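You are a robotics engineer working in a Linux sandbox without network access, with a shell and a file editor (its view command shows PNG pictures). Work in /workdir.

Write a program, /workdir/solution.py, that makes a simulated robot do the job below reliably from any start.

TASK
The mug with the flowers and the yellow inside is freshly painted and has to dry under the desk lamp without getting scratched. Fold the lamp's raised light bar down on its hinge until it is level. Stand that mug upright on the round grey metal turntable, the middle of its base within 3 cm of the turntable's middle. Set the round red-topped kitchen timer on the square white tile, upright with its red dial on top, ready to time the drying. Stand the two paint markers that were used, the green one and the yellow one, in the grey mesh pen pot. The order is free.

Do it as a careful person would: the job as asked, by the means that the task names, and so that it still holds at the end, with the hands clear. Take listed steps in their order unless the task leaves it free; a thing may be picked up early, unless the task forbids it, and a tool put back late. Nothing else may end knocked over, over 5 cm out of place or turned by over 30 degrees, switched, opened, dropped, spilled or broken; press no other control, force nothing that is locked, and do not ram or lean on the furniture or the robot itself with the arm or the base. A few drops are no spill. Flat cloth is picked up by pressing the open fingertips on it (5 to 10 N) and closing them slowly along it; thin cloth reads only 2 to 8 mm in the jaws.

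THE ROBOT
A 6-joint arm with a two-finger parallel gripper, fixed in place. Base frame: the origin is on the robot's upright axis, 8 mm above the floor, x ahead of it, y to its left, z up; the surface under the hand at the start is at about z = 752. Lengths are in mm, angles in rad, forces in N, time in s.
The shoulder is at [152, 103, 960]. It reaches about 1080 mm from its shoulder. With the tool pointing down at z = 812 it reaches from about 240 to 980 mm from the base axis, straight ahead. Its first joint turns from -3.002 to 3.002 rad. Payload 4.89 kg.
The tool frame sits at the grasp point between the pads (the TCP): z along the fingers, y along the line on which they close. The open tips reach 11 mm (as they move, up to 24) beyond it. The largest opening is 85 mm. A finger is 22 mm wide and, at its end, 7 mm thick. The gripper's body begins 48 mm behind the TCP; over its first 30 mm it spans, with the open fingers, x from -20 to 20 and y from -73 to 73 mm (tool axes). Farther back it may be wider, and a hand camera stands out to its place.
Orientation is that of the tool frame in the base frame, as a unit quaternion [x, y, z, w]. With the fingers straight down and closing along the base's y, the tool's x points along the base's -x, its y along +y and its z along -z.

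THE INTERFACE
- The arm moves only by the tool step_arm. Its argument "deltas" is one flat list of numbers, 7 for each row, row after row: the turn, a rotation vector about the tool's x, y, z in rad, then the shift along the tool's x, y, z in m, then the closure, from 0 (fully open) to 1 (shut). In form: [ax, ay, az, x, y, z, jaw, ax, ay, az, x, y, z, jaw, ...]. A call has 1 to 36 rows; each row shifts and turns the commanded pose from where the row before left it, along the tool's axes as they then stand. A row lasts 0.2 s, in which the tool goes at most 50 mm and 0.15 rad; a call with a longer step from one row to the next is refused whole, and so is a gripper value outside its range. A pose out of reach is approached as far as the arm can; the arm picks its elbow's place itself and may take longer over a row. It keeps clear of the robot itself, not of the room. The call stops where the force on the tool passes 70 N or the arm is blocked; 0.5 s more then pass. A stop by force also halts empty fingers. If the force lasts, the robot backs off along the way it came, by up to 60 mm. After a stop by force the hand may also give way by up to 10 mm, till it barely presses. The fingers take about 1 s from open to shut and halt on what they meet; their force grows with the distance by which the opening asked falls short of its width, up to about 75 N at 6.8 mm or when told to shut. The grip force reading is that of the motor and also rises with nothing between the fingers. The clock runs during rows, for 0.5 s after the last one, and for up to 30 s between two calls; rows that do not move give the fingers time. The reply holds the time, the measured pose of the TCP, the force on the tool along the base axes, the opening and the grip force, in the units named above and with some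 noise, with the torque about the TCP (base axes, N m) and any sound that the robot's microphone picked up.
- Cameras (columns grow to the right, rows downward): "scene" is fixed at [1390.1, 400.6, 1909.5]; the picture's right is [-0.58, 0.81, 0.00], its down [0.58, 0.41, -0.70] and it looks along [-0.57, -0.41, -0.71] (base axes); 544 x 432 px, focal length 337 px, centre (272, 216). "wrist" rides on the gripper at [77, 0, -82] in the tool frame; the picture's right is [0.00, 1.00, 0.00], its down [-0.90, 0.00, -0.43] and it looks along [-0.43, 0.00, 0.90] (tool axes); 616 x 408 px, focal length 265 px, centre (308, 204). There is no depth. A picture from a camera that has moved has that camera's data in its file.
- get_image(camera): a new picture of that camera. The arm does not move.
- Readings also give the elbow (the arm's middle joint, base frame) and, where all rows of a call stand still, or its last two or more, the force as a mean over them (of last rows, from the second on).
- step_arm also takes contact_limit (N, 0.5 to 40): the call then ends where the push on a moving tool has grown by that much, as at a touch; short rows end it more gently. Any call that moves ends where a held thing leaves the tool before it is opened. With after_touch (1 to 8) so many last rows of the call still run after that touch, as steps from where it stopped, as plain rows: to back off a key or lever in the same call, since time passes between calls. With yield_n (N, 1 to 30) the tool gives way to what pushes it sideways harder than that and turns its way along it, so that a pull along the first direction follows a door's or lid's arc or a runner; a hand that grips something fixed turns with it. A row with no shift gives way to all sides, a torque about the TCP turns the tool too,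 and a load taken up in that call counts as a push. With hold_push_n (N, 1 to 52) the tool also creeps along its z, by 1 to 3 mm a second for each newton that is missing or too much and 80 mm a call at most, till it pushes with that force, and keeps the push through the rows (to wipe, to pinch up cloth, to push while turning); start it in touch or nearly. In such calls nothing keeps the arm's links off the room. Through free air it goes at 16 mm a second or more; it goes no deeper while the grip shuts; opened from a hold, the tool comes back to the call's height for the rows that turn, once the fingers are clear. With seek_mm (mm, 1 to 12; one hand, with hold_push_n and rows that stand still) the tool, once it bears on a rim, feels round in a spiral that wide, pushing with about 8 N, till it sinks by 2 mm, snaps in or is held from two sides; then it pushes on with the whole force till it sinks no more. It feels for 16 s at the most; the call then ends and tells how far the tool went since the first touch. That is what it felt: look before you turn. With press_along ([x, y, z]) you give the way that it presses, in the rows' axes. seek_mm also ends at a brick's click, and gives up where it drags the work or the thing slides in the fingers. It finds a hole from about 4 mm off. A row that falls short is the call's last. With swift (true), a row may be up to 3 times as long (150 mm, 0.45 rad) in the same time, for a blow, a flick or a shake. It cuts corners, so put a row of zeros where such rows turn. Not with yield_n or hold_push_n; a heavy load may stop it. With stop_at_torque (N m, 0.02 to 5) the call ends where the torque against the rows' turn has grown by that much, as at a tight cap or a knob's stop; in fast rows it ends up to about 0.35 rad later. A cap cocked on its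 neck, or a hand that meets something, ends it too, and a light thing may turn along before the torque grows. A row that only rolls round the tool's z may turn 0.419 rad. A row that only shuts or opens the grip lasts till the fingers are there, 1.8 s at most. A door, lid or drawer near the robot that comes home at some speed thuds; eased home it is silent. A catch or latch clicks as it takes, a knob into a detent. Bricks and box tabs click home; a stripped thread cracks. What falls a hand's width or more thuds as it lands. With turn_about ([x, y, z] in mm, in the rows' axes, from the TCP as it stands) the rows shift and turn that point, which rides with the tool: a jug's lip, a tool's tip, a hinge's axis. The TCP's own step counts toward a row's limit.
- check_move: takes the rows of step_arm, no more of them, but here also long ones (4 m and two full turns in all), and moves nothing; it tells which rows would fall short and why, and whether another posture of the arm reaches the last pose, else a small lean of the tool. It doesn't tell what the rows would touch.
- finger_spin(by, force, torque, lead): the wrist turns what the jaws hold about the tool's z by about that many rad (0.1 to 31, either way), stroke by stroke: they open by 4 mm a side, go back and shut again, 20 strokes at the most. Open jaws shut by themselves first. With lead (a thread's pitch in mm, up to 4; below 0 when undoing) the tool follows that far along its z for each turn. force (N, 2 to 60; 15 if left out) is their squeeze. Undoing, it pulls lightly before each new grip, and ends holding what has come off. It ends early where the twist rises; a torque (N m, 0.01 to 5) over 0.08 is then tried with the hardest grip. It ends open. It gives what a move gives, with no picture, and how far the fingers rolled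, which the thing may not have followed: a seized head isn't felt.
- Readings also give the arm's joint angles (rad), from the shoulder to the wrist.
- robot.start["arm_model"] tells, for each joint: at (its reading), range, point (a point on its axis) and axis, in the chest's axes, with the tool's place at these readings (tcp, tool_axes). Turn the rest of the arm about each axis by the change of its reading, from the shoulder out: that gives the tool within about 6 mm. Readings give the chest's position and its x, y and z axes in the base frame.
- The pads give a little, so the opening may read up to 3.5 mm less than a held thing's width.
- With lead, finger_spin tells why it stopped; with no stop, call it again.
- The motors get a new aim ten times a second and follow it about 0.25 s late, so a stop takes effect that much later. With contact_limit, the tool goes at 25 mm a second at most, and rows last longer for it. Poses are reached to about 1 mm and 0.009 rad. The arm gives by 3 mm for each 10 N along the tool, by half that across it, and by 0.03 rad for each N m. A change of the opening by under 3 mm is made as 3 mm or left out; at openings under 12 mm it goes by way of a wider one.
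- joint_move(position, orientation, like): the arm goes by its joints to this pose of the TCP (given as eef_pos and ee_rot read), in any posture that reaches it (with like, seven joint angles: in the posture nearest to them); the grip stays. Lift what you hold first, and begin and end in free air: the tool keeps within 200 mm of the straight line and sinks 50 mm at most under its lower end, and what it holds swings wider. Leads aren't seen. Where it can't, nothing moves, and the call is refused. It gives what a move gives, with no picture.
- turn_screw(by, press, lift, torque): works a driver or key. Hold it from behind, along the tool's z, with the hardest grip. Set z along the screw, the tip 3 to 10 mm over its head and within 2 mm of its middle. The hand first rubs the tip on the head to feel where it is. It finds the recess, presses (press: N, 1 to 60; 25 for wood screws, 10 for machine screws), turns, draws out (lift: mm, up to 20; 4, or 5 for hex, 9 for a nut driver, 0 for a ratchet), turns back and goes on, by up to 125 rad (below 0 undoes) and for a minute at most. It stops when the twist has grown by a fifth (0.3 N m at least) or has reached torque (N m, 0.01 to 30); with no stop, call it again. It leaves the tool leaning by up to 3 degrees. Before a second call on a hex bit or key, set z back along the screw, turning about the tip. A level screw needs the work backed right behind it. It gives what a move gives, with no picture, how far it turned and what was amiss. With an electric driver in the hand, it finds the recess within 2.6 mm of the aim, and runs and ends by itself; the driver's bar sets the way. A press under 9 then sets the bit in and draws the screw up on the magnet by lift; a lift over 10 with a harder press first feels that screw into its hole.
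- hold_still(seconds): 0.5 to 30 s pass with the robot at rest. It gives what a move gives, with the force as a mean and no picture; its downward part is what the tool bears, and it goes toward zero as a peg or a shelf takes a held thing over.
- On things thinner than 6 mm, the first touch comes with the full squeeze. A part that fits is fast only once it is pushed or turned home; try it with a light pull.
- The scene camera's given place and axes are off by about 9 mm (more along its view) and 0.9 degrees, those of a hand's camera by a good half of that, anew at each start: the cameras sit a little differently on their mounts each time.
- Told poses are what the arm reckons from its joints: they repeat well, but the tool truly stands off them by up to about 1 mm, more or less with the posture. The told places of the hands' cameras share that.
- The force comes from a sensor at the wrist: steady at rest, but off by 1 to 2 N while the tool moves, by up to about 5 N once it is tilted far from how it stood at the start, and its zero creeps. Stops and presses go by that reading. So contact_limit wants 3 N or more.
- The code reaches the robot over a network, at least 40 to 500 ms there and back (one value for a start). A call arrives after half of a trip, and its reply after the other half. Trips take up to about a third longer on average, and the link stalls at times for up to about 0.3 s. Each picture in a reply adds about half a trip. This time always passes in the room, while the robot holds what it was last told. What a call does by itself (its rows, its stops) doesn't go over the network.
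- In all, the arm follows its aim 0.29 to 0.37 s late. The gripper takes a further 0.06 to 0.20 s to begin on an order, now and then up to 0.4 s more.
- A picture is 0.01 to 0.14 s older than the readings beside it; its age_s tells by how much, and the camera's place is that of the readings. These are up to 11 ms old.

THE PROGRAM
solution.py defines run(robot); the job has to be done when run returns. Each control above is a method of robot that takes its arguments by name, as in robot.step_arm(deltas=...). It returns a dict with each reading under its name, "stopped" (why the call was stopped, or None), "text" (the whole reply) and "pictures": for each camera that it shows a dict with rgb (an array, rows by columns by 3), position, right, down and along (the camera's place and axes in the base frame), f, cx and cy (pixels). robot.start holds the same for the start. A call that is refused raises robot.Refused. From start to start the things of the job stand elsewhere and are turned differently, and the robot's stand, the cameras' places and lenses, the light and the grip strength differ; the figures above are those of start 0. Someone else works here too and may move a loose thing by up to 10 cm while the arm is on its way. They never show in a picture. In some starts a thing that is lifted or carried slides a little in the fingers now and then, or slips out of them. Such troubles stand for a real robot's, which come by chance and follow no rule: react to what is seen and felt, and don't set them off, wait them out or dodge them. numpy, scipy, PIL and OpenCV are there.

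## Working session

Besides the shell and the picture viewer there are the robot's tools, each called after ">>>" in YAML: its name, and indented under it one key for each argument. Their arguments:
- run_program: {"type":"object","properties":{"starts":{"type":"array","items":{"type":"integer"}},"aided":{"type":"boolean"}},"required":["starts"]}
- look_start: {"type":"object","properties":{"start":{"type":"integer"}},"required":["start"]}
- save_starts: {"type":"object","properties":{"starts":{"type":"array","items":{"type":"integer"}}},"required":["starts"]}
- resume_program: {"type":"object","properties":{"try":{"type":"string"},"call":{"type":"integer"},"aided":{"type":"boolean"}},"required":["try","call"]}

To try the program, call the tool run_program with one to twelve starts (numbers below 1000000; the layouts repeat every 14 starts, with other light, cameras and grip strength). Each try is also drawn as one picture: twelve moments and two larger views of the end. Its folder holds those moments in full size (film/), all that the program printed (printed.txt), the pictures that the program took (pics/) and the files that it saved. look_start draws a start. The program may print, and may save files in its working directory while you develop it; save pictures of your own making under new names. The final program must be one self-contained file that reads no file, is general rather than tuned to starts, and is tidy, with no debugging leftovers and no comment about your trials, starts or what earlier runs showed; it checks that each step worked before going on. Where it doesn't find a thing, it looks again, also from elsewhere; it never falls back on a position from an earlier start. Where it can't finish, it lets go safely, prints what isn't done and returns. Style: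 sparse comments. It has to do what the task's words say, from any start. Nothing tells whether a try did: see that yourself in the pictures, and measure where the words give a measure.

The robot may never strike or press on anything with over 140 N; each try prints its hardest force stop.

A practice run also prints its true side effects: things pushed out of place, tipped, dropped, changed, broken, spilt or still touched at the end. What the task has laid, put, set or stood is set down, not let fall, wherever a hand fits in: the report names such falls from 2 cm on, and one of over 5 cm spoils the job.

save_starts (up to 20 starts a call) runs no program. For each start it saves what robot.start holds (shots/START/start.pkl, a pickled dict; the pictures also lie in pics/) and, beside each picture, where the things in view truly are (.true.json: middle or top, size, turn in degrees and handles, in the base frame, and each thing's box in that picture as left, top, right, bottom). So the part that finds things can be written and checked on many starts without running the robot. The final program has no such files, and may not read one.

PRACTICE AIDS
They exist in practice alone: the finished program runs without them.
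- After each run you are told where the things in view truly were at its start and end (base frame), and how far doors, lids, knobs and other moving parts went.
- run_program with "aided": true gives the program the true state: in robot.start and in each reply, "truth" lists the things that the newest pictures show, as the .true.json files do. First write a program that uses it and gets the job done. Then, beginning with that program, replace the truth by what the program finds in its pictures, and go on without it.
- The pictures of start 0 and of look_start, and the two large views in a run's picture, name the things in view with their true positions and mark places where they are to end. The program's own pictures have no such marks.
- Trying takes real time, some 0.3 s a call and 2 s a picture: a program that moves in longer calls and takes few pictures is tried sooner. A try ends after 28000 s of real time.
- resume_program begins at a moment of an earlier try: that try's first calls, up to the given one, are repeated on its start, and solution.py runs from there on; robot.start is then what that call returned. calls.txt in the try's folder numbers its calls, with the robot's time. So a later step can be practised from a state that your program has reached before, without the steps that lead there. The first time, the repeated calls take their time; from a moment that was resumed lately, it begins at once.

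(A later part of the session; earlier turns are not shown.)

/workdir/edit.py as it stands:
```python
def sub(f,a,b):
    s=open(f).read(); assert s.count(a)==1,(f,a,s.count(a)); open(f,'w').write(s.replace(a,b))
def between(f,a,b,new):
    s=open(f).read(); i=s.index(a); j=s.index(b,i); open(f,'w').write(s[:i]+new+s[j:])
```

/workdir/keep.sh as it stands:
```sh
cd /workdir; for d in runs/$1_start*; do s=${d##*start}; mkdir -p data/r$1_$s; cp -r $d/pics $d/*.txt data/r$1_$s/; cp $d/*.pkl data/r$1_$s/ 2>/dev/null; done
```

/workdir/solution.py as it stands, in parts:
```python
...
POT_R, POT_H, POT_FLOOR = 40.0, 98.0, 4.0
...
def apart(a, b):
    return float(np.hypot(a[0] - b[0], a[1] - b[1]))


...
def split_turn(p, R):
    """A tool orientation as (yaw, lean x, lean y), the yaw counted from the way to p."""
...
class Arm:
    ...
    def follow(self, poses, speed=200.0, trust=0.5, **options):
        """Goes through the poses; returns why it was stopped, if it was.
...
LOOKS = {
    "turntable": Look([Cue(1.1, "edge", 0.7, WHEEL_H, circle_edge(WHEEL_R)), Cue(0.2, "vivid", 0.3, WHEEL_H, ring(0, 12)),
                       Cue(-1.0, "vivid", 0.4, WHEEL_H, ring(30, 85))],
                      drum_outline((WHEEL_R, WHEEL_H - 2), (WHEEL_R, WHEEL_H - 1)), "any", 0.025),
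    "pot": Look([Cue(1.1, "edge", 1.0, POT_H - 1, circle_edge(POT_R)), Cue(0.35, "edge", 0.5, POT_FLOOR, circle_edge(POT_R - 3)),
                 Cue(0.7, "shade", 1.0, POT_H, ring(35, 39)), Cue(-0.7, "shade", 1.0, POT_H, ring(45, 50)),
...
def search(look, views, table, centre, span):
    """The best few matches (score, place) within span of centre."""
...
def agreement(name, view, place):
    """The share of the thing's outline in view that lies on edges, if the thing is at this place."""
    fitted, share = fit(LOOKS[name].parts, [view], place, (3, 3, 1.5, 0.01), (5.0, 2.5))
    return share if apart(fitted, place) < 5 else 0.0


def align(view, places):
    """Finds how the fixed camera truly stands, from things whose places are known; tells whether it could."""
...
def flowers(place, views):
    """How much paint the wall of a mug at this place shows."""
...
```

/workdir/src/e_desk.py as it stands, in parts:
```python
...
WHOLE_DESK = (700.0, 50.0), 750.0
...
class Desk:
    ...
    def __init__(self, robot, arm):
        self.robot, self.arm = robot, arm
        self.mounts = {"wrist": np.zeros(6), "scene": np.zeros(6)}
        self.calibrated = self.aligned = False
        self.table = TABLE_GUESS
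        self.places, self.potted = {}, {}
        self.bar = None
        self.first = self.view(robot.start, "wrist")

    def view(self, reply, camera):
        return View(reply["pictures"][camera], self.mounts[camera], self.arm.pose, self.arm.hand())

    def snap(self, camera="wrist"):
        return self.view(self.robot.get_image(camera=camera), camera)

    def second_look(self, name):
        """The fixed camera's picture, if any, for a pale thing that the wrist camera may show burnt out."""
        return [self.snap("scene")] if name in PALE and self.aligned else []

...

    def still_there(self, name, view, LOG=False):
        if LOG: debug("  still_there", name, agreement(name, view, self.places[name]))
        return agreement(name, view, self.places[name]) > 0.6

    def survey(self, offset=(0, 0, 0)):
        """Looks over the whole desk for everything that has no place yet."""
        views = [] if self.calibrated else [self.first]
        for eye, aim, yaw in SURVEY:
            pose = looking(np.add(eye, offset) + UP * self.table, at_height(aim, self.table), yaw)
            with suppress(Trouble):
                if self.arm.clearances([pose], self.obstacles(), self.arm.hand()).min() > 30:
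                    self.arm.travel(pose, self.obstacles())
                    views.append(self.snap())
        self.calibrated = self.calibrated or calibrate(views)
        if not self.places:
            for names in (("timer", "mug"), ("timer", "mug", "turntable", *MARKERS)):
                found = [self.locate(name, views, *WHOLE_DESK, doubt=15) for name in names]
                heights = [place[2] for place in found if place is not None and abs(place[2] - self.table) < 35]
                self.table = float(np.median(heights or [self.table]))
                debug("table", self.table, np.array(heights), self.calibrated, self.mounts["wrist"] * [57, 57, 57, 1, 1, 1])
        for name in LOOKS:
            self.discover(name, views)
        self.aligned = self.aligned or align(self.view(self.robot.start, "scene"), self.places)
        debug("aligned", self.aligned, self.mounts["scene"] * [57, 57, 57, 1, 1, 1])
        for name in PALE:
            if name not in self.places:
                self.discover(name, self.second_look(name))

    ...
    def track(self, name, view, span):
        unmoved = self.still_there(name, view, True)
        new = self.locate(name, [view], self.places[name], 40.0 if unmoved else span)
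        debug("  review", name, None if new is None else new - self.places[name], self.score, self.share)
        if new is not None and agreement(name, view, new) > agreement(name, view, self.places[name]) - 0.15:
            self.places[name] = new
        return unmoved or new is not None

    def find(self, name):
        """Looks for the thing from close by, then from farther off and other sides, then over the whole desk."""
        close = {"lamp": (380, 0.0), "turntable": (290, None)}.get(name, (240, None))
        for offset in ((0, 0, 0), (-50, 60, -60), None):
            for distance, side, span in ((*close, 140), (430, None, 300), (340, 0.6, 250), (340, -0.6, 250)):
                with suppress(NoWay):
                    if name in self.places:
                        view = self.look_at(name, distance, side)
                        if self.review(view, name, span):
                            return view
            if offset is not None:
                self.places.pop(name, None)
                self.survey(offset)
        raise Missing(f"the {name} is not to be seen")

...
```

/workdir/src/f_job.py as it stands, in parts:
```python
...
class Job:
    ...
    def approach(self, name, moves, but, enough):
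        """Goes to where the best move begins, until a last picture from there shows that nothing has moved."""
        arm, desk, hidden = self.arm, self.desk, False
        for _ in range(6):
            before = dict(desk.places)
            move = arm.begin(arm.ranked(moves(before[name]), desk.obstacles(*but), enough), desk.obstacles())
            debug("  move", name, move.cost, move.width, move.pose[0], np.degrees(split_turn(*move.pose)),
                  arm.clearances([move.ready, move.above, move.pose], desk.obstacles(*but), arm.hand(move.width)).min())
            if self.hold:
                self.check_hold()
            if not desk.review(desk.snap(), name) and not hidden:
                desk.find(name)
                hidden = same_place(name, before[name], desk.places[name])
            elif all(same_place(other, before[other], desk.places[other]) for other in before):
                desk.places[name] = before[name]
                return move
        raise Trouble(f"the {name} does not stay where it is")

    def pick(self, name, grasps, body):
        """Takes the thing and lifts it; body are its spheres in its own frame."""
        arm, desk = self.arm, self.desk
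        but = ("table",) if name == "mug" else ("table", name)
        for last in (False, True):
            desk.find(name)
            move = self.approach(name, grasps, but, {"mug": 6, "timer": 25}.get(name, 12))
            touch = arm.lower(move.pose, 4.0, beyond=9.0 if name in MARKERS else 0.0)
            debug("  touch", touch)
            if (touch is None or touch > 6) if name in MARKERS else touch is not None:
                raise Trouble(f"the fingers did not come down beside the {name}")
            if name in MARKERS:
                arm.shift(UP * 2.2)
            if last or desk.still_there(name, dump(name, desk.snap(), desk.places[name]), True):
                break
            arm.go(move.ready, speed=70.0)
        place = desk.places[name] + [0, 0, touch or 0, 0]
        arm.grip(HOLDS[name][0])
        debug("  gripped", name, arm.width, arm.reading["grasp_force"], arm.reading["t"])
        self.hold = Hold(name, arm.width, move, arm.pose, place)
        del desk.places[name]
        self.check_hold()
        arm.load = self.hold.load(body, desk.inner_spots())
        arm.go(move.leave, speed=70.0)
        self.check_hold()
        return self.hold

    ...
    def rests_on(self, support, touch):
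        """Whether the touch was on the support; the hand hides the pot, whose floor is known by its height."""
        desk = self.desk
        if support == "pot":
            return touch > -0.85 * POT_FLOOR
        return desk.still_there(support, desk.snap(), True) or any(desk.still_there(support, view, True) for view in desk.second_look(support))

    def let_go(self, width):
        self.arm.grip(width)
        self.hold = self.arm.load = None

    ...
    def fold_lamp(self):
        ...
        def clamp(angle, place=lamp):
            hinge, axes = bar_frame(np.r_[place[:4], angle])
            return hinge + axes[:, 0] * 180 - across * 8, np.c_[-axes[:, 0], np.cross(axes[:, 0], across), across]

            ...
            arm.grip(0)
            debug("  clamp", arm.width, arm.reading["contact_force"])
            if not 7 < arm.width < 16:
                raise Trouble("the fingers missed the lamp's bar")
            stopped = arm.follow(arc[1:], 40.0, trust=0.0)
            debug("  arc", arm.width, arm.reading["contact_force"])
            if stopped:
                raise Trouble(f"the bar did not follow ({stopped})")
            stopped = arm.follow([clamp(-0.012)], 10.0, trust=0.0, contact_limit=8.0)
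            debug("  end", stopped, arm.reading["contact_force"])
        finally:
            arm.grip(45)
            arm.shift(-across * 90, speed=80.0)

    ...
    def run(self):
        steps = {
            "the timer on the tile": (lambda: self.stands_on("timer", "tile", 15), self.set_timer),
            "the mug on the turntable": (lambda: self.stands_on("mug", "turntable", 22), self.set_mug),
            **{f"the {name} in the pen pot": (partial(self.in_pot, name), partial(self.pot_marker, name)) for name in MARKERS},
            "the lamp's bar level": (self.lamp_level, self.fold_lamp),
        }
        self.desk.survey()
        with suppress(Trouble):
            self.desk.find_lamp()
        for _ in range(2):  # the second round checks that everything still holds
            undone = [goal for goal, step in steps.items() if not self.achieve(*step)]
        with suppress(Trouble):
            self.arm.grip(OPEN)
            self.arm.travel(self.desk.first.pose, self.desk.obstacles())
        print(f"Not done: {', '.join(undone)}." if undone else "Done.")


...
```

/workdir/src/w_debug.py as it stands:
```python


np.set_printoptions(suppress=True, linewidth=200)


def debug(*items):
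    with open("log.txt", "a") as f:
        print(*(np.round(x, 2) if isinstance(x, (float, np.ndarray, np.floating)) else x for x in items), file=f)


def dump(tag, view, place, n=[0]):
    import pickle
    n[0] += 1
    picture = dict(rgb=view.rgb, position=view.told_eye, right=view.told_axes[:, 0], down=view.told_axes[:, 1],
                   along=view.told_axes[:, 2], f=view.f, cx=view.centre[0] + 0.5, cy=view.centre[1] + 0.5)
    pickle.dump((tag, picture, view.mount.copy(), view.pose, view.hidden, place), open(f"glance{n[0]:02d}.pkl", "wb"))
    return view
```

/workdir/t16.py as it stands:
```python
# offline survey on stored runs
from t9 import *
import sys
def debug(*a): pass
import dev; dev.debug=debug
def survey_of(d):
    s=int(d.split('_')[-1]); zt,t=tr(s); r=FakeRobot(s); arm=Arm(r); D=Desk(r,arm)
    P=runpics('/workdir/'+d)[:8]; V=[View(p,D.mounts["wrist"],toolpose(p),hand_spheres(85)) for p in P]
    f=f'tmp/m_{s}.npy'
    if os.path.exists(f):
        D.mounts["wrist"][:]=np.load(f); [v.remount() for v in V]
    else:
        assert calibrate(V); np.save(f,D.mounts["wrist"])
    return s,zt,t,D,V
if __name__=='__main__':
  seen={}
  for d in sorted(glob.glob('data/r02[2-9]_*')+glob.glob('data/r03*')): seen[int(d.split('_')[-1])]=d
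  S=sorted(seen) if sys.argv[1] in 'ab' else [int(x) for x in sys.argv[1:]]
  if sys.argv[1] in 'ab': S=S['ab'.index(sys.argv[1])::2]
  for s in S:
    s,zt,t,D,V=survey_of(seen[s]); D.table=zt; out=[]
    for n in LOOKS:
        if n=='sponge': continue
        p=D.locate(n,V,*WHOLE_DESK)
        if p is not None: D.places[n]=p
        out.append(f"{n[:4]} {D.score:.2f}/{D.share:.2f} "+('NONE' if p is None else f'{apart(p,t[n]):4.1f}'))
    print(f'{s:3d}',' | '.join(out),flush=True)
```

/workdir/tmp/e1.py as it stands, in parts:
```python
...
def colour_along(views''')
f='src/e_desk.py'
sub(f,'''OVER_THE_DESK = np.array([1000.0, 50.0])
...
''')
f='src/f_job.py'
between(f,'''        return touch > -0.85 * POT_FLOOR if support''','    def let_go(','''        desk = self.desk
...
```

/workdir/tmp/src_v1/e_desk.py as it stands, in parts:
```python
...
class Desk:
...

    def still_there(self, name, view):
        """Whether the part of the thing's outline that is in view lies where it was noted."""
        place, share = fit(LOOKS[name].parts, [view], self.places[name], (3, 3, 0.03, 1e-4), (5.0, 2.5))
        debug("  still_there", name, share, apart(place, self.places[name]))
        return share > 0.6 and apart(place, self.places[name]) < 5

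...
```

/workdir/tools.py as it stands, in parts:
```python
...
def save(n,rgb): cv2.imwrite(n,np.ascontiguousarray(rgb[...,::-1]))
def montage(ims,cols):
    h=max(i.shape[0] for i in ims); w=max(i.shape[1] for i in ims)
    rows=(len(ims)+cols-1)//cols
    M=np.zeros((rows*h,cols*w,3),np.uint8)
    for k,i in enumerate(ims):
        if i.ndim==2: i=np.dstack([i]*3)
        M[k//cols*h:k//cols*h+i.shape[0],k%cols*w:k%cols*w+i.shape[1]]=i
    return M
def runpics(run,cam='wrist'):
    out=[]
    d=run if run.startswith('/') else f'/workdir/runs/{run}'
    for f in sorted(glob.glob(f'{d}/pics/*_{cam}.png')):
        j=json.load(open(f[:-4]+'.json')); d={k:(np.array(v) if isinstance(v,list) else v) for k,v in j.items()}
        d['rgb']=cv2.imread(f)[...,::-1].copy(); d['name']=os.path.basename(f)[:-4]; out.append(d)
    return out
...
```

View /workdir/tmp/a.png

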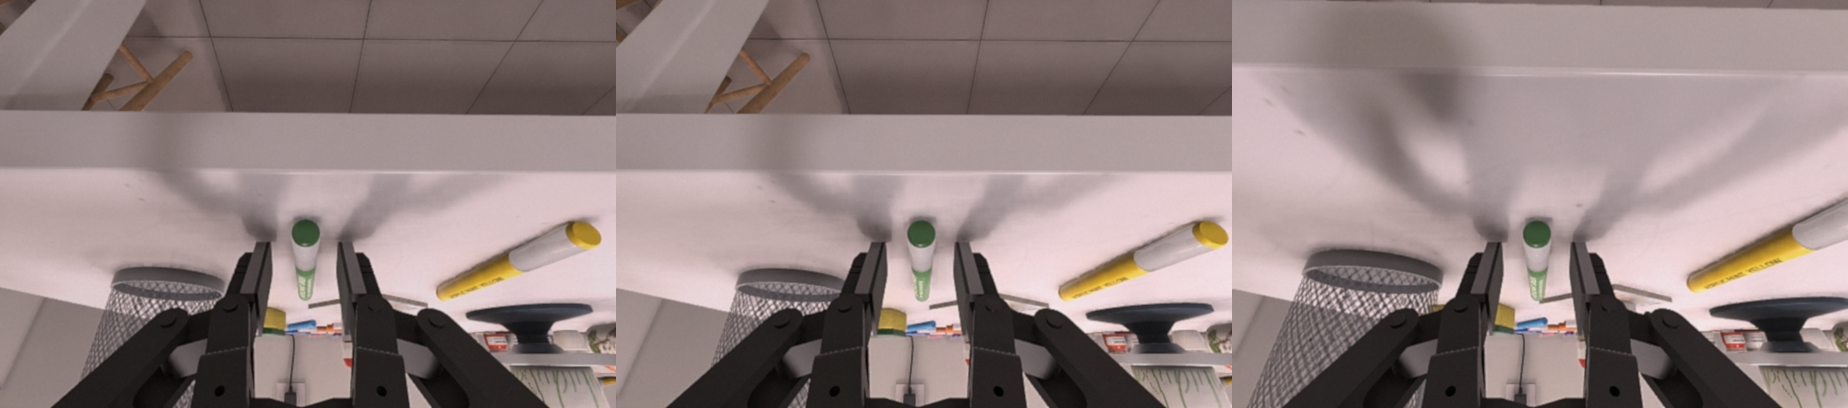

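>>> run_program:
  starts: [82,62,200,201,202,203,204,205,206,207,208,209]

```text
start 82: the program ran to its end; ended at 433 s after 251 calls; force stops 0; side effects: none; picture: runs/033_start82/film.png
truly, at the start (base frame, mm): light bar of the lamp middle [762.0, -351.0, 1290.0], turned to 60.0 degrees (shut 0.0, open 60.0); daisy mug middle [846.0, 415.0, 809.0], turned -137.0 degrees; middle of the banding wheel top [892.0, 155.0, 823.0], turned -137.0 degrees; kitchen timer middle [643.0, -280.0, 779.0], turned -55.0 degrees; test tile middle [721.0, -6.0, 764.0], turned 33.0 degrees; new green paint marker middle [528.0, 108.0, 768.0], turned -137.0 degrees; pen pot middle [525.0, -44.0, 810.0], turned -95.0 degrees; yellow paint marker middle [616.0, 189.0, 768.0], turned -137.0 degrees
truly, at the end (base frame, mm): light bar of the lamp middle [823.0, -294.0, 1148.0], turned to 0.3 degrees (shut 0.0, open 60.0); daisy mug middle [907.0, 176.0, 871.0], turned -117.0 degrees; middle of the banding wheel top [892.0, 155.0, 823.0], turned -138.0 degrees; kitchen timer middle [720.0, -6.0, 785.0], turned -24.0 degrees; test tile middle [721.0, -6.0, 764.0], turned 33.0 degrees; new green paint marker middle [516.0, -26.0, 827.0], turned -79.0 degrees; pen pot middle [525.0, -44.0, 810.0], turned -95.0 degrees; yellow paint marker middle [524.0, -66.0, 827.0], turned -79.0 degrees
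truly, parts that move: light bar of the lamp turns from 0 (shut) to 60 (open) degrees: 60 at the start, 0.3 to 60 on the way, 0.3 at the end; dial turns from 0 (shut) to 355 (open) degrees: 0 at the start, 0 to 0.3 on the way, 0.2 at the end; lamp switch turns from -10 (shut) to 10 (open) degrees: 10 at the start, 10 to 10 on the way, 10 at the end; wheel head turns from 0 (shut) to 360 (open) degrees: -0 at the start, -0.4 to -0 on the way, -0.4 at the end
Done.

start 62: the program ran to its end; ended at 446 s after 226 calls; force stops 0; side effects: none; picture: runs/033_start62/film.png
truly, at the start (base frame, mm): light bar of the lamp middle [828.0, -278.0, 1282.0], turned to 60.0 degrees (shut 0.0, open 60.0); daisy mug middle [786.0, 433.0, 801.0], turned -130.0 degrees; middle of the banding wheel top [893.0, 241.0, 815.0], turned -130.0 degrees; kitchen timer middle [599.0, -227.0, 771.0], turned -99.0 degrees; test tile middle [719.0, 86.0, 756.0], turned 41.0 degrees; new green paint marker middle [537.0, 148.0, 760.0], turned -130.0 degrees; pen pot middle [390.0, 56.0, 802.0], turned -4.0 degrees; yellow paint marker middle [615.0, 240.0, 760.0], turned -130.0 degrees
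truly, at the end (base frame, mm): light bar of the lamp middle [882.0, -214.0, 1140.0], turned to 0.5 degrees (shut 0.0, open 60.0); daisy mug middle [905.0, 262.0, 863.0], turned -114.0 degrees; kitchen timer middle [719.0, 87.0, 777.0], turned -72.0 degrees; test tile middle [719.0, 86.0, 756.0], turned 41.0 degrees; pen pot middle [390.0, 56.0, 802.0], turned -4.0 degrees; yellow paint marker middle [382.0, 35.0, 819.0], turned -91.0 degrees
truly, parts that move: light bar of the lamp turns from 0 (shut) to 60 (open) degrees: 60 at the start, 0.5 to 60 on the way, 0.5 at the end; dial turns from 0 (shut) to 355 (open) degrees: 0 at the start, 0 to 0.3 on the way, 0.3 at the end; wheel head turns from 0 (shut) to 360 (open) degrees: -0 at the start, -3.2 to -0 on the way, -3.2 at the end; lamp switch turns from -10 (shut) to 10 (open) degrees: 10 at the start, 10 to 10 on the way, 10 at the end
Done.

start 200: the program ran to its end; ended at 383 s after 226 calls; force stops 0; side effects: none; picture: runs/033_start200/film.png
truly, at the start (base frame, mm): light bar of the lamp middle [748.0, -327.0, 1291.0], turned to 60.0 degrees (shut 0.0, open 60.0); daisy mug middle [754.0, 409.0, 811.0], turned -135.0 degrees; middle of the banding wheel top [860.0, 183.0, 825.0], turned -135.0 degrees; kitchen timer middle [540.0, -238.0, 780.0], turned 33.0 degrees; test tile middle [658.0, 65.0, 766.0], turned 5.0 degrees; new green paint marker middle [497.0, 124.0, 769.0], turned -135.0 degrees; pen pot middle [451.0, 19.0, 812.0], turned 29.0 degrees; yellow paint marker middle [583.0, 208.0, 769.0], turned -135.0 degrees
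truly, at the end (base frame, mm): light bar of the lamp middle [807.0, -268.0, 1149.0], turned to 0.2 degrees (shut 0.0, open 60.0); daisy mug middle [872.0, 205.0, 873.0], turned -113.0 degrees; kitchen timer middle [658.0, 66.0, 786.0], turned 62.0 degrees; test tile middle [658.0, 65.0, 766.0], turned 5.0 degrees; new green paint marker middle [443.0, 39.0, 829.0], turned -87.0 degrees; pen pot middle [451.0, 19.0, 812.0], turned 29.0 degrees; yellow paint marker middle [446.0, -2.0, 829.0], turned -87.0 degrees
truly, parts that move: light bar of the lamp turns from 0 (shut) to 60 (open) degrees: 60 at the start, 0.2 to 60 on the way, 0.2 at the end; dial turns from 0 (shut) to 355 (open) degrees: 0 at the start, 0 to 0.1 on the way, 0.1 at the end; lamp switch turns from -10 (shut) to 10 (open) degrees: 10 at the start, 10 to 10 on the way, 10 at the end; wheel head turns from 0 (shut) to 360 (open) degrees: -0 at the start, -1.1 to -0 on the way, -1.1 at the end
Done.

start 201: the program ran to its end; ended at 467 s after 226 calls; force stops 0; side effects: none; picture: runs/033_start201/film.png
truly, at the start (base frame, mm): light bar of the lamp middle [756.0, -291.0, 1281.0], turned to 60.0 degrees (shut 0.0, open 60.0); daisy mug middle [874.0, 504.0, 801.0], turned -133.0 degrees; middle of the banding wheel top [844.0, 224.0, 815.0], turned -133.0 degrees; kitchen timer middle [582.0, -281.0, 770.0], turned -47.0 degrees; test tile middle [698.0, 144.0, 756.0], turned 153.0 degrees; new green paint marker middle [484.0, 148.0, 759.0], turned -133.0 degrees; pen pot middle [341.0, 101.0, 802.0], turned -147.0 degrees; yellow paint marker middle [566.0, 236.0, 759.0], turned -133.0 degrees
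truly, at the end (base frame, mm): light bar of the lamp middle [812.0, -229.0, 1138.0], turned to -0.0 degrees (shut 0.0, open 60.0); daisy mug middle [855.0, 245.0, 863.0], turned -114.0 degrees; kitchen timer middle [698.0, 144.0, 776.0], turned -48.0 degrees; test tile middle [698.0, 144.0, 756.0], turned 153.0 degrees; pen pot middle [341.0, 101.0, 802.0], turned -147.0 degrees; yellow paint marker middle [338.0, 124.0, 819.0], turned -95.0 degrees
truly, parts that move: light bar of the lamp turns from 0 (shut) to 60 (open) degrees: 60 at the start, -0 to 60 on the way, -0 at the end; dial turns from 0 (shut) to 355 (open) degrees: 0 at the start, 0 to 0.1 on the way, 0.1 at the end; lamp switch turns from -10 (shut) to 10 (open) degrees: 10 at the start, 10 to 10 on the way, 10 at the end; wheel head turns from 0 (shut) to 360 (open) degrees: -0 at the start, -0.8 to -0 on the way, -0.8 at the end
Done.

start 202: the program ran to its end; ended at 432 s after 226 calls; force stops 0; side effects: none; picture: runs/033_start202/film.png
truly, at the start (base frame, mm): light bar of the lamp middle [828.0, -278.0, 1282.0], turned to 60.0 degrees (shut 0.0, open 60.0); daisy mug middle [786.0, 433.0, 801.0], turned -130.0 degrees; middle of the banding wheel top [893.0, 241.0, 815.0], turned -130.0 degrees; kitchen timer middle [599.0, -227.0, 771.0], turned -99.0 degrees; test tile middle [719.0, 86.0, 756.0], turned 41.0 degrees; new green paint marker middle [537.0, 148.0, 760.0], turned -130.0 degrees; pen pot middle [390.0, 56.0, 802.0], turned -4.0 degrees; yellow paint marker middle [615.0, 240.0, 760.0], turned -130.0 degrees
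truly, at the end (base frame, mm): light bar of the lamp middle [882.0, -214.0, 1140.0], turned to 0.2 degrees (shut 0.0, open 60.0); daisy mug middle [902.0, 263.0, 863.0], turned -111.0 degrees; kitchen timer middle [719.0, 86.0, 777.0], turned -72.0 degrees; test tile middle [719.0, 86.0, 756.0], turned 41.0 degrees; new green paint marker middle [385.0, 34.0, 819.0], turned -91.0 degrees; pen pot middle [390.0, 56.0, 802.0], turned -4.0 degrees; yellow paint marker middle [384.0, 77.0, 819.0], turned -91.0 degrees
truly, parts that move: light bar of the lamp turns from 0 (shut) to 60 (open) degrees: 60 at the start, 0.2 to 60 on the way, 0.2 at the end; dial turns from 0 (shut) to 355 (open) degrees: 0 at the start, 0 to 0 on the way, 0 at the end; wheel head turns from 0 (shut) to 360 (open) degrees: -0 at the start, -0 to 1.3 on the way, 0.9 at the end; lamp switch turns from -10 (shut) to 10 (open) degrees: 10 at the start, 10 to 10 on the way, 10 at the end
Done.

start 203: the program ran to its end; ended at 410 s after 237 calls; force stops 0; side effects: none; picture: runs/033_start203/film.png
truly, at the start (base frame, mm): light bar of the lamp middle [771.0, -354.0, 1280.0], turned to 60.0 degrees (shut 0.0, open 60.0); daisy mug middle [790.0, 359.0, 800.0], turned -133.0 degrees; middle of the banding wheel top [860.0, 160.0, 814.0], turned -133.0 degrees; kitchen timer middle [493.0, -187.0, 769.0], turned -100.0 degrees; test tile middle [656.0, 43.0, 755.0], turned -145.0 degrees; new green paint marker middle [501.0, 85.0, 758.0], turned -133.0 degrees; pen pot middle [387.0, -69.0, 801.0], turned 106.0 degrees; yellow paint marker middle [582.0, 173.0, 758.0], turned -133.0 degrees
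truly, at the end (base frame, mm): light bar of the lamp middle [828.0, -292.0, 1137.0], turned to -0.0 degrees (shut 0.0, open 60.0); daisy mug middle [870.0, 185.0, 862.0], turned -107.0 degrees; middle of the banding wheel top [860.0, 160.0, 814.0], turned -128.0 degrees; kitchen timer middle [656.0, 44.0, 775.0], turned -75.0 degrees; test tile middle [656.0, 43.0, 755.0], turned -145.0 degrees; new green paint marker middle [377.0, -51.0, 818.0], turned -79.0 degrees; pen pot middle [387.0, -69.0, 801.0], turned 106.0 degrees; yellow paint marker middle [385.0, -91.0, 818.0], turned -79.0 degrees
truly, parts that move: light bar of the lamp turns from 0 (shut) to 60 (open) degrees: 60 at the start, -0 to 60 on the way, -0 at the end; dial turns from 0 (shut) to 355 (open) degrees: 0 at the start, 0 to 0.3 on the way, 0.3 at the end; lamp switch turns from -10 (shut) to 10 (open) degrees: 10 at the start, 10 to 10 on the way, 10 at the end; wheel head turns from 0 (shut) to 360 (open) degrees: -0 at the start, -0 to 5.3 on the way, 5.3 at the end
Done.

start 204: the program ran to its end; ended at 512 s after 271 calls; force stops 0; side effects: none; picture: runs/033_start204/film.png
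truly, at the start (base frame, mm): light bar of the lamp middle [763.0, -426.0, 1294.0], turned to 60.0 degrees (shut 0.0, open 60.0); daisy mug middle [794.0, 303.0, 813.0], turned -142.0 degrees; middle of the banding wheel top [929.0, 69.0, 827.0], turned -142.0 degrees; kitchen timer middle [498.0, -244.0, 783.0], turned -105.0 degrees; test tile middle [745.0, -16.0, 768.0], turned -104.0 degrees; new green paint marker middle [562.0, 49.0, 772.0], turned -142.0 degrees; pen pot middle [380.0, -106.0, 814.0], turned 99.0 degrees; yellow paint marker middle [656.0, 124.0, 772.0], turned -142.0 degrees
truly, at the end (base frame, mm): light bar of the lamp middle [828.0, -373.0, 1152.0], turned to 0.6 degrees (shut 0.0, open 60.0); daisy mug middle [945.0, 90.0, 875.0], turned -121.0 degrees; kitchen timer middle [746.0, -17.0, 789.0], turned -82.0 degrees; test tile middle [745.0, -16.0, 768.0], turned -104.0 degrees; new green paint marker middle [379.0, -129.0, 831.0], turned -76.0 degrees; pen pot middle [380.0, -106.0, 814.0], turned 99.0 degrees
truly, parts that move: light bar of the lamp turns from 0 (shut) to 60 (open) degrees: 60 at the start, 0.6 to 60 on the way, 0.6 at the end; dial turns from 0 (shut) to 355 (open) degrees: 0 at the start, 0 to 0.1 on the way, 0.1 at the end; wheel head turns from 0 (shut) to 360 (open) degrees: -0 at the start, -0.1 to 0.1 on the way, -0.1 at the end; lamp switch turns from -10 (shut) to 10 (open) degrees: 10 at the start, 10 to 10 on the way, 10 at the end
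Trouble: the arm was stopped (stopped in row 6: the held thing left the tool; the commanded pose is now the measured one).
Trouble: the arm was stopped (stopped in row 9: the held thing left the tool; the commanded pose is now the measured one).
Done.

start 205: the program ran to its end; ended at 395 s after 226 calls; force stops 0; side effects: none; picture: runs/033_start205/film.png
truly, at the start (base frame, mm): light bar of the lamp middle [767.0, -324.0, 1297.0], turned to 60.0 degrees (shut 0.0, open 60.0); daisy mug middle [853.0, 495.0, 817.0], turned -134.0 degrees; middle of the banding wheel top [864.0, 189.0, 831.0], turned -134.0 degrees; kitchen timer middle [685.0, -193.0, 786.0], turned 140.0 degrees; test tile middle [703.0, 64.0, 772.0], turned -39.0 degrees; new green paint marker middle [503.0, 119.0, 775.0], turned -134.0 degrees; pen pot middle [403.0, 3.0, 818.0], turned -83.0 degrees; yellow paint marker middle [586.0, 206.0, 775.0], turned -134.0 degrees
truly, at the end (base frame, mm): light bar of the lamp middle [824.0, -264.0, 1154.0], turned to -0.0 degrees (shut 0.0, open 60.0); daisy mug middle [874.0, 212.0, 879.0], turned -111.0 degrees; kitchen timer middle [704.0, 64.0, 792.0], turned 161.0 degrees; test tile middle [703.0, 65.0, 772.0], turned -39.0 degrees; new green paint marker middle [397.0, -18.0, 835.0], turned -86.0 degrees; pen pot middle [403.0, 3.0, 818.0], turned -83.0 degrees
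truly, parts that move: light bar of the lamp turns from 0 (shut) to 60 (open) degrees: 60 at the start, 0 to 60 on the way, -0 at the end; dial turns from 0 (shut) to 355 (open) degrees: 0 at the start, 0 to 0 on the way, 0 at the end; lamp switch turns from -10 (shut) to 10 (open) degrees: 10 at the start, 10 to 10 on the way, 10 at the end; wheel head turns from 0 (shut) to 360 (open) degrees: -0 at the start, -0.2 to 0.2 on the way, -0.2 at the end
Done.

start 206: the program ran to its end; ended at 386 s after 226 calls; force stops 0; side effects: none; picture: runs/033_start206/film.png
truly, at the start (base frame, mm): light bar of the lamp middle [777.0, -299.0, 1289.0], turned to 60.0 degrees (shut 0.0, open 60.0); daisy mug middle [841.0, 534.0, 809.0], turned -134.0 degrees; middle of the banding wheel top [873.0, 214.0, 823.0], turned -134.0 degrees; kitchen timer middle [448.0, -129.0, 778.0], turned 22.0 degrees; test tile middle [743.0, 34.0, 764.0], turned -126.0 degrees; new green paint marker middle [513.0, 144.0, 767.0], turned -134.0 degrees; pen pot middle [387.0, 13.0, 810.0], turned -85.0 degrees; yellow paint marker middle [595.0, 230.0, 767.0], turned -134.0 degrees
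truly, at the end (base frame, mm): light bar of the lamp middle [834.0, -239.0, 1148.0], turned to 0.7 degrees (shut 0.0, open 60.0); daisy mug middle [883.0, 239.0, 871.0], turned -105.0 degrees; middle of the banding wheel top [873.0, 214.0, 823.0], turned -131.0 degrees; kitchen timer middle [743.0, 34.0, 784.0], turned 41.0 degrees; test tile middle [743.0, 34.0, 764.0], turned -126.0 degrees; new green paint marker middle [379.0, -9.0, 827.0], turned -86.0 degrees; pen pot middle [387.0, 13.0, 810.0], turned -85.0 degrees; yellow paint marker middle [378.0, 34.0, 827.0], turned -87.0 degrees
truly, parts that move: light bar of the lamp turns from 0 (shut) to 60 (open) degrees: 60 at the start, 0.7 to 60 on the way, 0.7 at the end; dial turns from 0 (shut) to 355 (open) degrees: 0 at the start, 0 to 0.1 on the way, 0.1 at the end; lamp switch turns from -10 (shut) to 10 (open) degrees: 10 at the start, 10 to 10 on the way, 10 at the end; wheel head turns from 0 (shut) to 360 (open) degrees: -0 at the start, -0 to 2.8 on the way, 2.8 at the end
Done.

start 207: the program ran to its end; ended at 438 s after 228 calls; force stops 0; side effects: none; picture: runs/033_start207/film.png
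truly, at the start (base frame, mm): light bar of the lamp middle [802.0, -272.0, 1279.0], turned to 60.0 degrees (shut 0.0, open 60.0); daisy mug middle [925.0, 446.0, 799.0], turned -131.0 degrees; middle of the banding wheel top [871.0, 245.0, 813.0], turned -131.0 degrees; kitchen timer middle [499.0, -126.0, 768.0], turned 6.0 degrees; test tile middle [717.0, 126.0, 754.0], turned -54.0 degrees; new green paint marker middle [515.0, 156.0, 757.0], turned -131.0 degrees; pen pot middle [485.0, 41.0, 800.0], turned 25.0 degrees; yellow paint marker middle [593.0, 247.0, 757.0], turned -131.0 degrees
truly, at the end (base frame, mm): light bar of the lamp middle [856.0, -209.0, 1137.0], turned to 0.4 degrees (shut 0.0, open 60.0); daisy mug middle [877.0, 270.0, 861.0], turned -99.0 degrees; kitchen timer middle [718.0, 126.0, 774.0], turned 37.0 degrees; test tile middle [717.0, 126.0, 754.0], turned -54.0 degrees; new green paint marker middle [477.0, 61.0, 817.0], turned -89.0 degrees; pen pot middle [485.0, 42.0, 800.0], turned 25.0 degrees; yellow paint marker middle [479.0, 19.0, 817.0], turned -89.0 degrees
truly, parts that move: light bar of the lamp turns from 0 (shut) to 60 (open) degrees: 60 at the start, 0.4 to 60 on the way, 0.4 at the end; dial turns from 0 (shut) to 355 (open) degrees: 0 at the start, 0 to 0 on the way, 0 at the end; lamp switch turns from -10 (shut) to 10 (open) degrees: 10 at the start, 10 to 10 on the way, 10 at the end; wheel head turns from 0 (shut) to 360 (open) degrees: -0 at the start, -0.5 to 8.5 on the way, 8.5 at the end
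Done.

start 208: the program ran to its end; ended at 430 s after 238 calls; force stops 0; side effects: none; picture: runs/033_start208/film.png
truly, at the start (base frame, mm): light bar of the lamp middle [762.0, -351.0, 1290.0], turned to 60.0 degrees (shut 0.0, open 60.0); daisy mug middle [846.0, 416.0, 809.0], turned -137.0 degrees; middle of the banding wheel top [892.0, 155.0, 823.0], turned -137.0 degrees; kitchen timer middle [643.0, -280.0, 779.0], turned -55.0 degrees; test tile middle [721.0, -6.0, 764.0], turned 33.0 degrees; new green paint marker middle [528.0, 108.0, 768.0], turned -137.0 degrees; pen pot middle [525.0, -44.0, 810.0], turned -95.0 degrees; yellow paint marker middle [616.0, 190.0, 768.0], turned -137.0 degrees
truly, at the end (base frame, mm): light bar of the lamp middle [824.0, -294.0, 1149.0], turned to 0.9 degrees (shut 0.0, open 60.0); daisy mug middle [906.0, 176.0, 871.0], turned -117.0 degrees; middle of the banding wheel top [892.0, 155.0, 823.0], turned -138.0 degrees; kitchen timer middle [722.0, -7.0, 785.0], turned -23.0 degrees; test tile middle [721.0, -6.0, 764.0], turned 33.0 degrees; new green paint marker middle [522.0, -67.0, 827.0], turned -78.0 degrees; pen pot middle [525.0, -44.0, 810.0], turned -95.0 degrees; yellow paint marker middle [513.0, -26.0, 827.0], turned -78.0 degrees
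truly, parts that move: light bar of the lamp turns from 0 (shut) to 60 (open) degrees: 60 at the start, 0.9 to 60 on the way, 0.9 at the end; dial turns from 0 (shut) to 355 (open) degrees: 0 at the start, 0 to 0 on the way, 0 at the end; lamp switch turns from -10 (shut) to 10 (open) degrees: 10 at the start, 10 to 10 on the way, 10 at the end; wheel head turns from 0 (shut) to 360 (open) degrees: -0 at the start, -0.7 to -0 on the way, -0.7 at the end
Done.

start 209: the program ran to its end; ended at 486 s after 236 calls; force stops 0; side effects: none; picture: runs/033_start209/film.png
truly, at the start (base frame, mm): light bar of the lamp middle [751.0, -443.0, 1286.0], turned to 60.0 degrees (shut 0.0, open 60.0); daisy mug middle [927.0, 295.0, 805.0], turned -140.0 degrees; middle of the banding wheel top [902.0, 57.0, 819.0], turned -140.0 degrees; kitchen timer middle [584.0, -322.0, 774.0], turned -149.0 degrees; test tile middle [688.0, -60.0, 760.0], turned 63.0 degrees; new green paint marker middle [536.0, 26.0, 763.0], turned -140.0 degrees; pen pot middle [444.0, -211.0, 806.0], turned -53.0 degrees; yellow paint marker middle [627.0, 103.0, 763.0], turned -140.0 degrees
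truly, at the end (base frame, mm): light bar of the lamp middle [814.0, -389.0, 1144.0], turned to 0.4 degrees (shut 0.0, open 60.0); daisy mug middle [916.0, 79.0, 867.0], turned -112.0 degrees; middle of the banding wheel top [902.0, 57.0, 819.0], turned -134.0 degrees; kitchen timer middle [688.0, -62.0, 780.0], turned -108.0 degrees; test tile middle [688.0, -60.0, 760.0], turned 63.0 degrees; new green paint marker middle [445.0, -232.0, 823.0], turned -65.0 degrees; pen pot middle [444.0, -211.0, 806.0], turned -53.0 degrees; yellow paint marker middle [432.0, -189.0, 823.0], turned -84.0 degrees
truly, parts that move: light bar of the lamp turns from 0 (shut) to 60 (open) degrees: 60 at the start, 0.4 to 60 on the way, 0.4 at the end; dial turns from 0 (shut) to 355 (open) degrees: 0 at the start, 0 to 0 on the way, 0 at the end; wheel head turns from 0 (shut) to 360 (open) degrees: -0 at the start, -0 to 6.2 on the way, 6.2 at the end; lamp switch turns from -10 (shut) to 10 (open) degrees: 10 at the start, 10 to 10 on the way, 10 at the end
Done.
```

```bash
cd /workdir && bash keep.sh 033; for s in 82 203 204 207 208 209; do echo == $s; grep -n -E "TROUBLE|MOVED|None|put touch|aligned|still_there.* 0\.[0-5]" runs/033_start$s/log.txt | grep -v "  touch None" | cut -c1-170; done; for s in 62 201 204 205; do grep "in pot" runs/033_start$s/log.txt | tail -2; done; python3 - <<'E'
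from tools import *
ims=[]
for s in (62,201,204,205):
    P=runpics(f'033_start{s}')
    for i in (-5,-4): ims.append(P[i]['rgb'][:300,100:500])
save('tmp/a.png',montage(ims,4))
E
```

```text
== 82
5:survey tile None 0.56
12:aligned True [  0.5   -0.26  -0.65   1.98  -2.82 -19.95]
20:  review timer None 0.68 0.79
30:  put touch 0.1 61.7 [-0.2, -0.1, 1.0]
35:  review tile None 0.39 1.0
37:  still_there turntable 0.48
38:  review turntable None 0.64 1.0
50:  still_there turntable 0.29
51:  review turntable None 0.46 0.84
54:  put touch -0.1 7.1 [0.0, -0.1, -2.1]
55:  still_there turntable 0.0
57:  still_there mug 0.0
59:  still_there turntable 0.56
60:  review turntable None 0.21 0.92
62:  review turntable None 0.46 0.92
72:  still_there green marker 0.38
83:  put touch 0.11 12.7 [1.5, -0.5, 3.4]
96:  still_there yellow marker 0.0
106:  review pot None 0.67 1.0
107:  put touch -0.12 12.7 [2.1, -0.9, 4.0]
118:  end None [2.6, -2.3, 9.1]
125:  review tile None 0.42 0.98
130:  review turntable None 0.03 0.96
== 203
12:aligned True [  0.09  -0.28  -0.17   4.72  -1.57 -11.34]
29:  put touch 0.2 61.6 [-0.1, 0.2, -1.8]
34:  review tile None 0.3 1.0
49:  put touch 4.4 6.1 [-0.1, 0.5, -1.7]
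51:  still_there mug 0.0
54:  review turntable None 0.39 1.0
64:  still_there green marker 0.59
75:  put touch -0.2 13.0 [-0.4, 0.1, 3.4]
93:  put touch -1.02 13.0 [-0.3, 0.7, 4.3]
104:  end None [3.9, 4.9, 4.5]
111:  review tile None 0.24 0.96
116:  review turntable None 0.39 1.0
118:  MOVED sponge [ -6.14 -11.63   0.01   0.01] 0.96 0.55
== 204
12:aligned True [ 0.25  0.61 -0.03  4.28  2.98  3.97]
24:  still_there timer 0.0
25:  still_there timer 0.0
35:  put touch 3.0 61.2 [-0.1, -0.2, -1.4]
40:  review tile None 0.35 0.98
55:  put touch 0.0 6.8 [-0.4, 0.1, -1.7]
60:  review turntable None 0.38 0.96
75:  put touch -2.17 12.8 [1.1, -0.9, 1.1]
90:TROUBLE the arm was stopped (stopped in row 6: the held thing left the tool; the commanded pose is now the measured one) 286.5 0.0 [618.5 170.7 822. ]
101:TROUBLE the arm was stopped (stopped in row 9: the held thing left the tool; the commanded pose is now the measured one) 320.1 0.0 [549.3   5.8 822.5]
104:  still_there yellow marker 0.0
114:  review pot None 0.69 1.0
115:  put touch -1.77 12.8 [0.7, -1.1, 2.3]
126:  end None [3.6, 3.9, 8.2]
133:  review tile None 0.35 1.0
138:  review turntable None 0.38 0.98
== 207
12:aligned True [  0.64  -0.03   0.51  -3.82  -1.5  -24.61]
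29:  put touch 7.3 61.1 [-0.3, 1.3, 0.4]
34:  review tile None 0.33 1.0
48:  review turntable None 0.74 0.96
49:  put touch 6.3 7.1 [-0.1, 0.7, -2.1]
51:  still_there mug 0.0
54:  review turntable None 0.34 0.96
69:  put touch -0.63 12.7 [0.1, 1.0, 0.7]
87:  put touch 0.16 12.7 [1.0, 0.2, 1.3]
98:  end None [3.1, 5.0, 5.7]
105:  review tile None 0.33 1.0
110:  review turntable None 0.33 0.96
== 208
12:aligned True [-0.45 -0.06 -0.05 -0.33 -1.29  2.83]
29:  put touch 0.0 61.5 [0.5, -0.5, -3.6]
34:  review tile None 0.4 1.0
49:  put touch -0.1 6.9 [0.2, 0.2, -3.1]
51:  still_there mug 0.0
54:  review turntable None 0.38 0.98
64:  still_there green marker 0.51
75:  put touch -2.14 12.9 [-1.8, -0.1, 0.0]
93:  put touch -1.96 12.9 [-1.7, 0.1, 0.9]
104:  end None [6.8, 5.1, 7.2]
111:  review tile None 0.24 1.0
116:  review turntable None 0.4 0.98
== 209
12:aligned True [  0.02  -0.33  -0.07   0.75 -11.99  -2.81]
29:  put touch 0.2 61.6 [0.2, -0.3, -0.9]
34:  review tile None 0.42 1.0
49:  put touch 2.9 6.4 [-0.7, 0.1, -2.4]
51:  still_there mug 0.0
54:  review turntable None 0.35 0.94
69:  put touch -2.51 12.8 [-2.3, 2.1, 1.7]
82:  still_there yellow marker 0.0
92:  review pot None 0.72 0.95
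93:  put touch -2.02 12.8 [-1.2, 1.4, 2.7]
104:  end None [1.0, 7.5, 8.6]
111:  review tile None 0.43 1.0
116:  review turntable None 0.34 0.96
green marker in pot 0.87 [-12.  28.   4.] [ 0.   -0.13  0.99]
yellow marker in pot 0.88 [ -4. -24.   4.] [-0.08  0.08  0.99]
green marker in pot 0.87 [ -4. -20.   4.] [-0.13  0.04  0.99]
yellow marker in pot 0.84 [ 4. 32.  4.] [-0.08 -0.08  0.99]
green marker in pot 0.97 [  0. -28.   4.] [-0.08  0.13  0.99]
yellow marker in pot 0.82 [ 4. 12.  4.] [-0.25  0.12  0.96]
green marker in pot 0.77 [ -8. -24.   4.] [-0.04  0.08  1.  ]
yellow marker in pot 0.73 [-8. 24.  4.] [-0.04 -0.08  1.  ]
```

View /workdir/tmp/a.png

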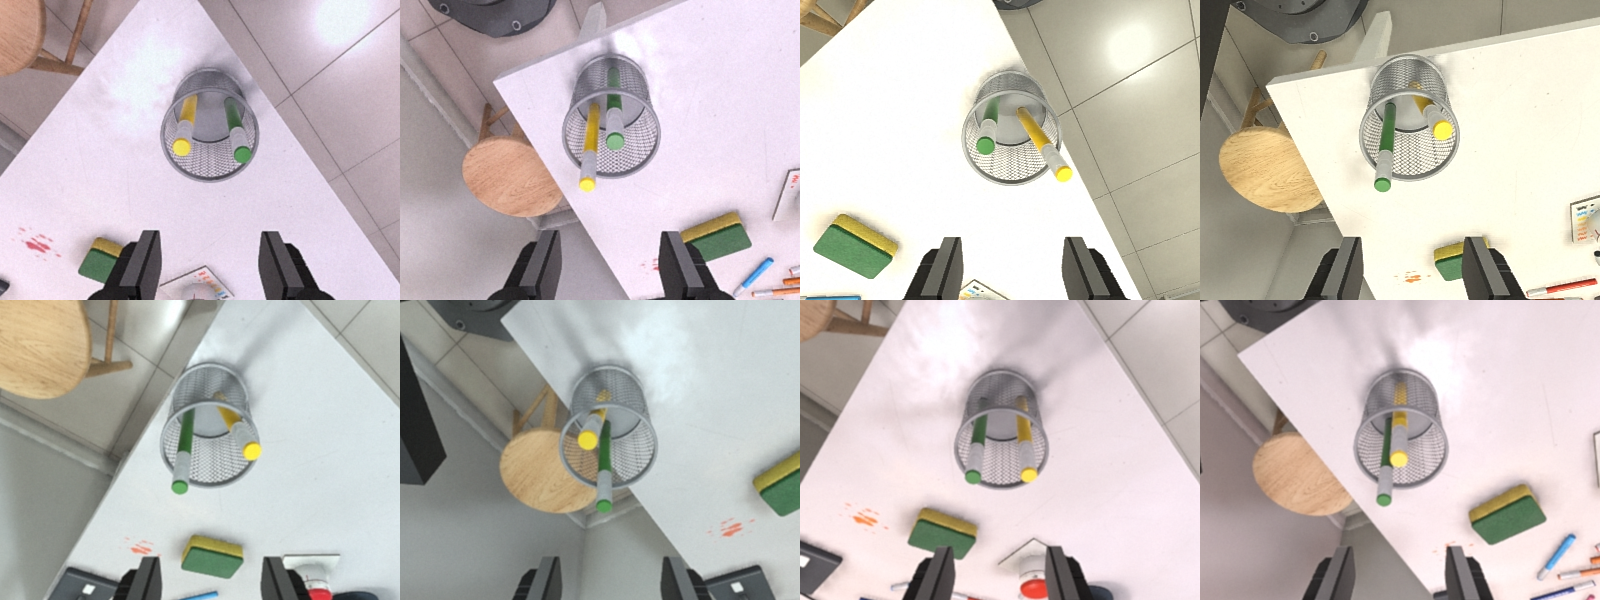

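```bash
cd /workdir && cat > tmp/e2.py <<'E'
import sys; sys.path.insert(0,'/workdir')
from edit import *
f='src/e_desk.py'
sub(f,'''        self.first = self.view(robot.start, "wrist")
''','''        self.first = {camera: self.view(robot.start, camera) for camera in self.mounts}
''')
sub(f,'[] if self.calibrated else [self.first]','[] if self.calibrated else [self.first["wrist"]]')
sub(f,'align(self.view(self.robot.start, "scene"), self.places)','align(self.first["scene"], self.places)')
sub(f,'''    def still_there(self, name, view, LOG=False):
        if LOG: debug("  still_there", name, agreement(name, view, self.places[name]))
''','''    def still_there(self, name, view):
''')
sub(f,'''        unmoved = self.still_there(name, view, True)
''','''        unmoved = self.still_there(name, view)
        debug("  still_there", name, agreement(name, view, self.places[name]))
''')
sub(f,'''    def survey(self''','''    def confirm(self, name):
        """Whether a new picture shows the thing where it was."""
        return self.still_there(name, self.snap()) or any(self.still_there(name, view) for view in self.second_look(name))

    def survey(self''')
f='src/f_job.py'
between(f,'''        desk = self.desk
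        if support == "pot":''','    def let_go(','''        return touch > -0.85 * POT_FLOOR if support == "pot" else self.desk.confirm(support)

''')
sub(f,'desk.still_there(name, dump(name, desk.snap(), desk.places[name]), True)','desk.confirm(name)')
sub(f,'''np.degrees(split_turn(*move.pose)),
                  arm.clearances''','''np.degrees(split_turn(*move.pose)), arm.clearances''')
sub(f,'''            stopped = arm.follow([clamp(-0.012)], 10.0, trust=0.0, contact_limit=8.0)
            debug("  end", stopped, arm''','''            arm.follow([clamp(-0.012)], 10.0, trust=0.0, contact_limit=8.0)
            debug("  end", arm''')
sub(f,'self.desk.first.pose','self.desk.first["wrist"].pose')
between('src/w_debug.py','\n\ndef dump','    return view\n','@@')
sub('src/w_debug.py','@@    return view\n','')
E
python3 tmp/e2.py; cat > final.sh <<'E'
cd /workdir; cat src/[a-f]_*.py | grep -v -E '^\s*debug\(|# DEBUG$' > solution.py; python3 -c "import solution"; grep -n -i -E "debug|dump|open\(" solution.py
E
bash final.sh; wc solution.py; awk 'length>125' solution.py | wc -l; cat > t19.py <<'E'
from t16 import *
seen={}
for d in sorted(glob.glob('data/r02[2-9]_*')+glob.glob('data/r03*')): seen[int(d.split('_')[-1])]=d
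for s in sorted(seen)[int(sys.argv[1])::2]:
    s,zt,t,D,V=survey_of(seen[s]) if s<140 else (None,)*5
    if s is None: continue
    out=[]
    for sc,p in search(LOOKS['mug'],V,zt,*WHOLE_DESK):
        if sc>0.45: out.append(f"{'TRUE' if apart(p,t['mug'])<15 else np.round(p[:2])} {sc:.2f} fl {flowers(p,V):.3f}")
    print(s,' | '.join(out),flush=True)
E
export OMP_NUM_THREADS=1; (timeout 560 python3 t19.py 0 > tmp/o1.txt 2>&1 &  timeout 560 python3 t19.py 1 > tmp/o2.txt 2>&1; wait); cat tmp/o1.txt tmp/o2.txt | sort -n | cut -c1-130
```

```text
 1486  8862 70642 solution.py
12
0 TRUE 0.99 fl 0.263
1 TRUE 0.98 fl 0.276
4 TRUE 1.00 fl 0.269
6 TRUE 0.96 fl 0.212
7 TRUE 0.95 fl 0.254
8 TRUE 0.92 fl 0.213
9 TRUE 0.99 fl 0.223
10 TRUE 1.02 fl 0.248
11 TRUE 1.00 fl 0.267
12 TRUE 0.98 fl 0.240
13 TRUE 0.93 fl 0.246
14 TRUE 0.97 fl 0.242
15 TRUE 1.00 fl 0.260
16 TRUE 0.99 fl 0.236
17 TRUE 0.90 fl 0.219
18 TRUE 1.00 fl 0.237
19 TRUE 1.02 fl 0.277
20 TRUE 0.96 fl 0.227
21 TRUE 0.97 fl 0.226
22 TRUE 0.97 fl 0.213
23 TRUE 0.99 fl 0.225
24 TRUE 1.02 fl 0.256
25 TRUE 0.98 fl 0.247
26 TRUE 0.98 fl 0.245
27 TRUE 0.91 fl 0.189
28 TRUE 0.98 fl 0.239
29 TRUE 0.99 fl 0.231
30 TRUE 1.01 fl 0.277
31 TRUE 0.96 fl 0.208
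32 TRUE 0.98 fl 0.229
42 TRUE 0.99 fl 0.256
46 TRUE 1.01 fl 0.246
54 TRUE 0.99 fl 0.230
60 TRUE 0.99 fl 0.238
62 TRUE 0.98 fl 0.236
82 TRUE 0.97 fl 0.084
85 TRUE 0.99 fl 0.258
96 TRUE 0.98 fl 0.248
101 TRUE 0.89 fl 0.196
121 TRUE 1.00 fl 0.309
```

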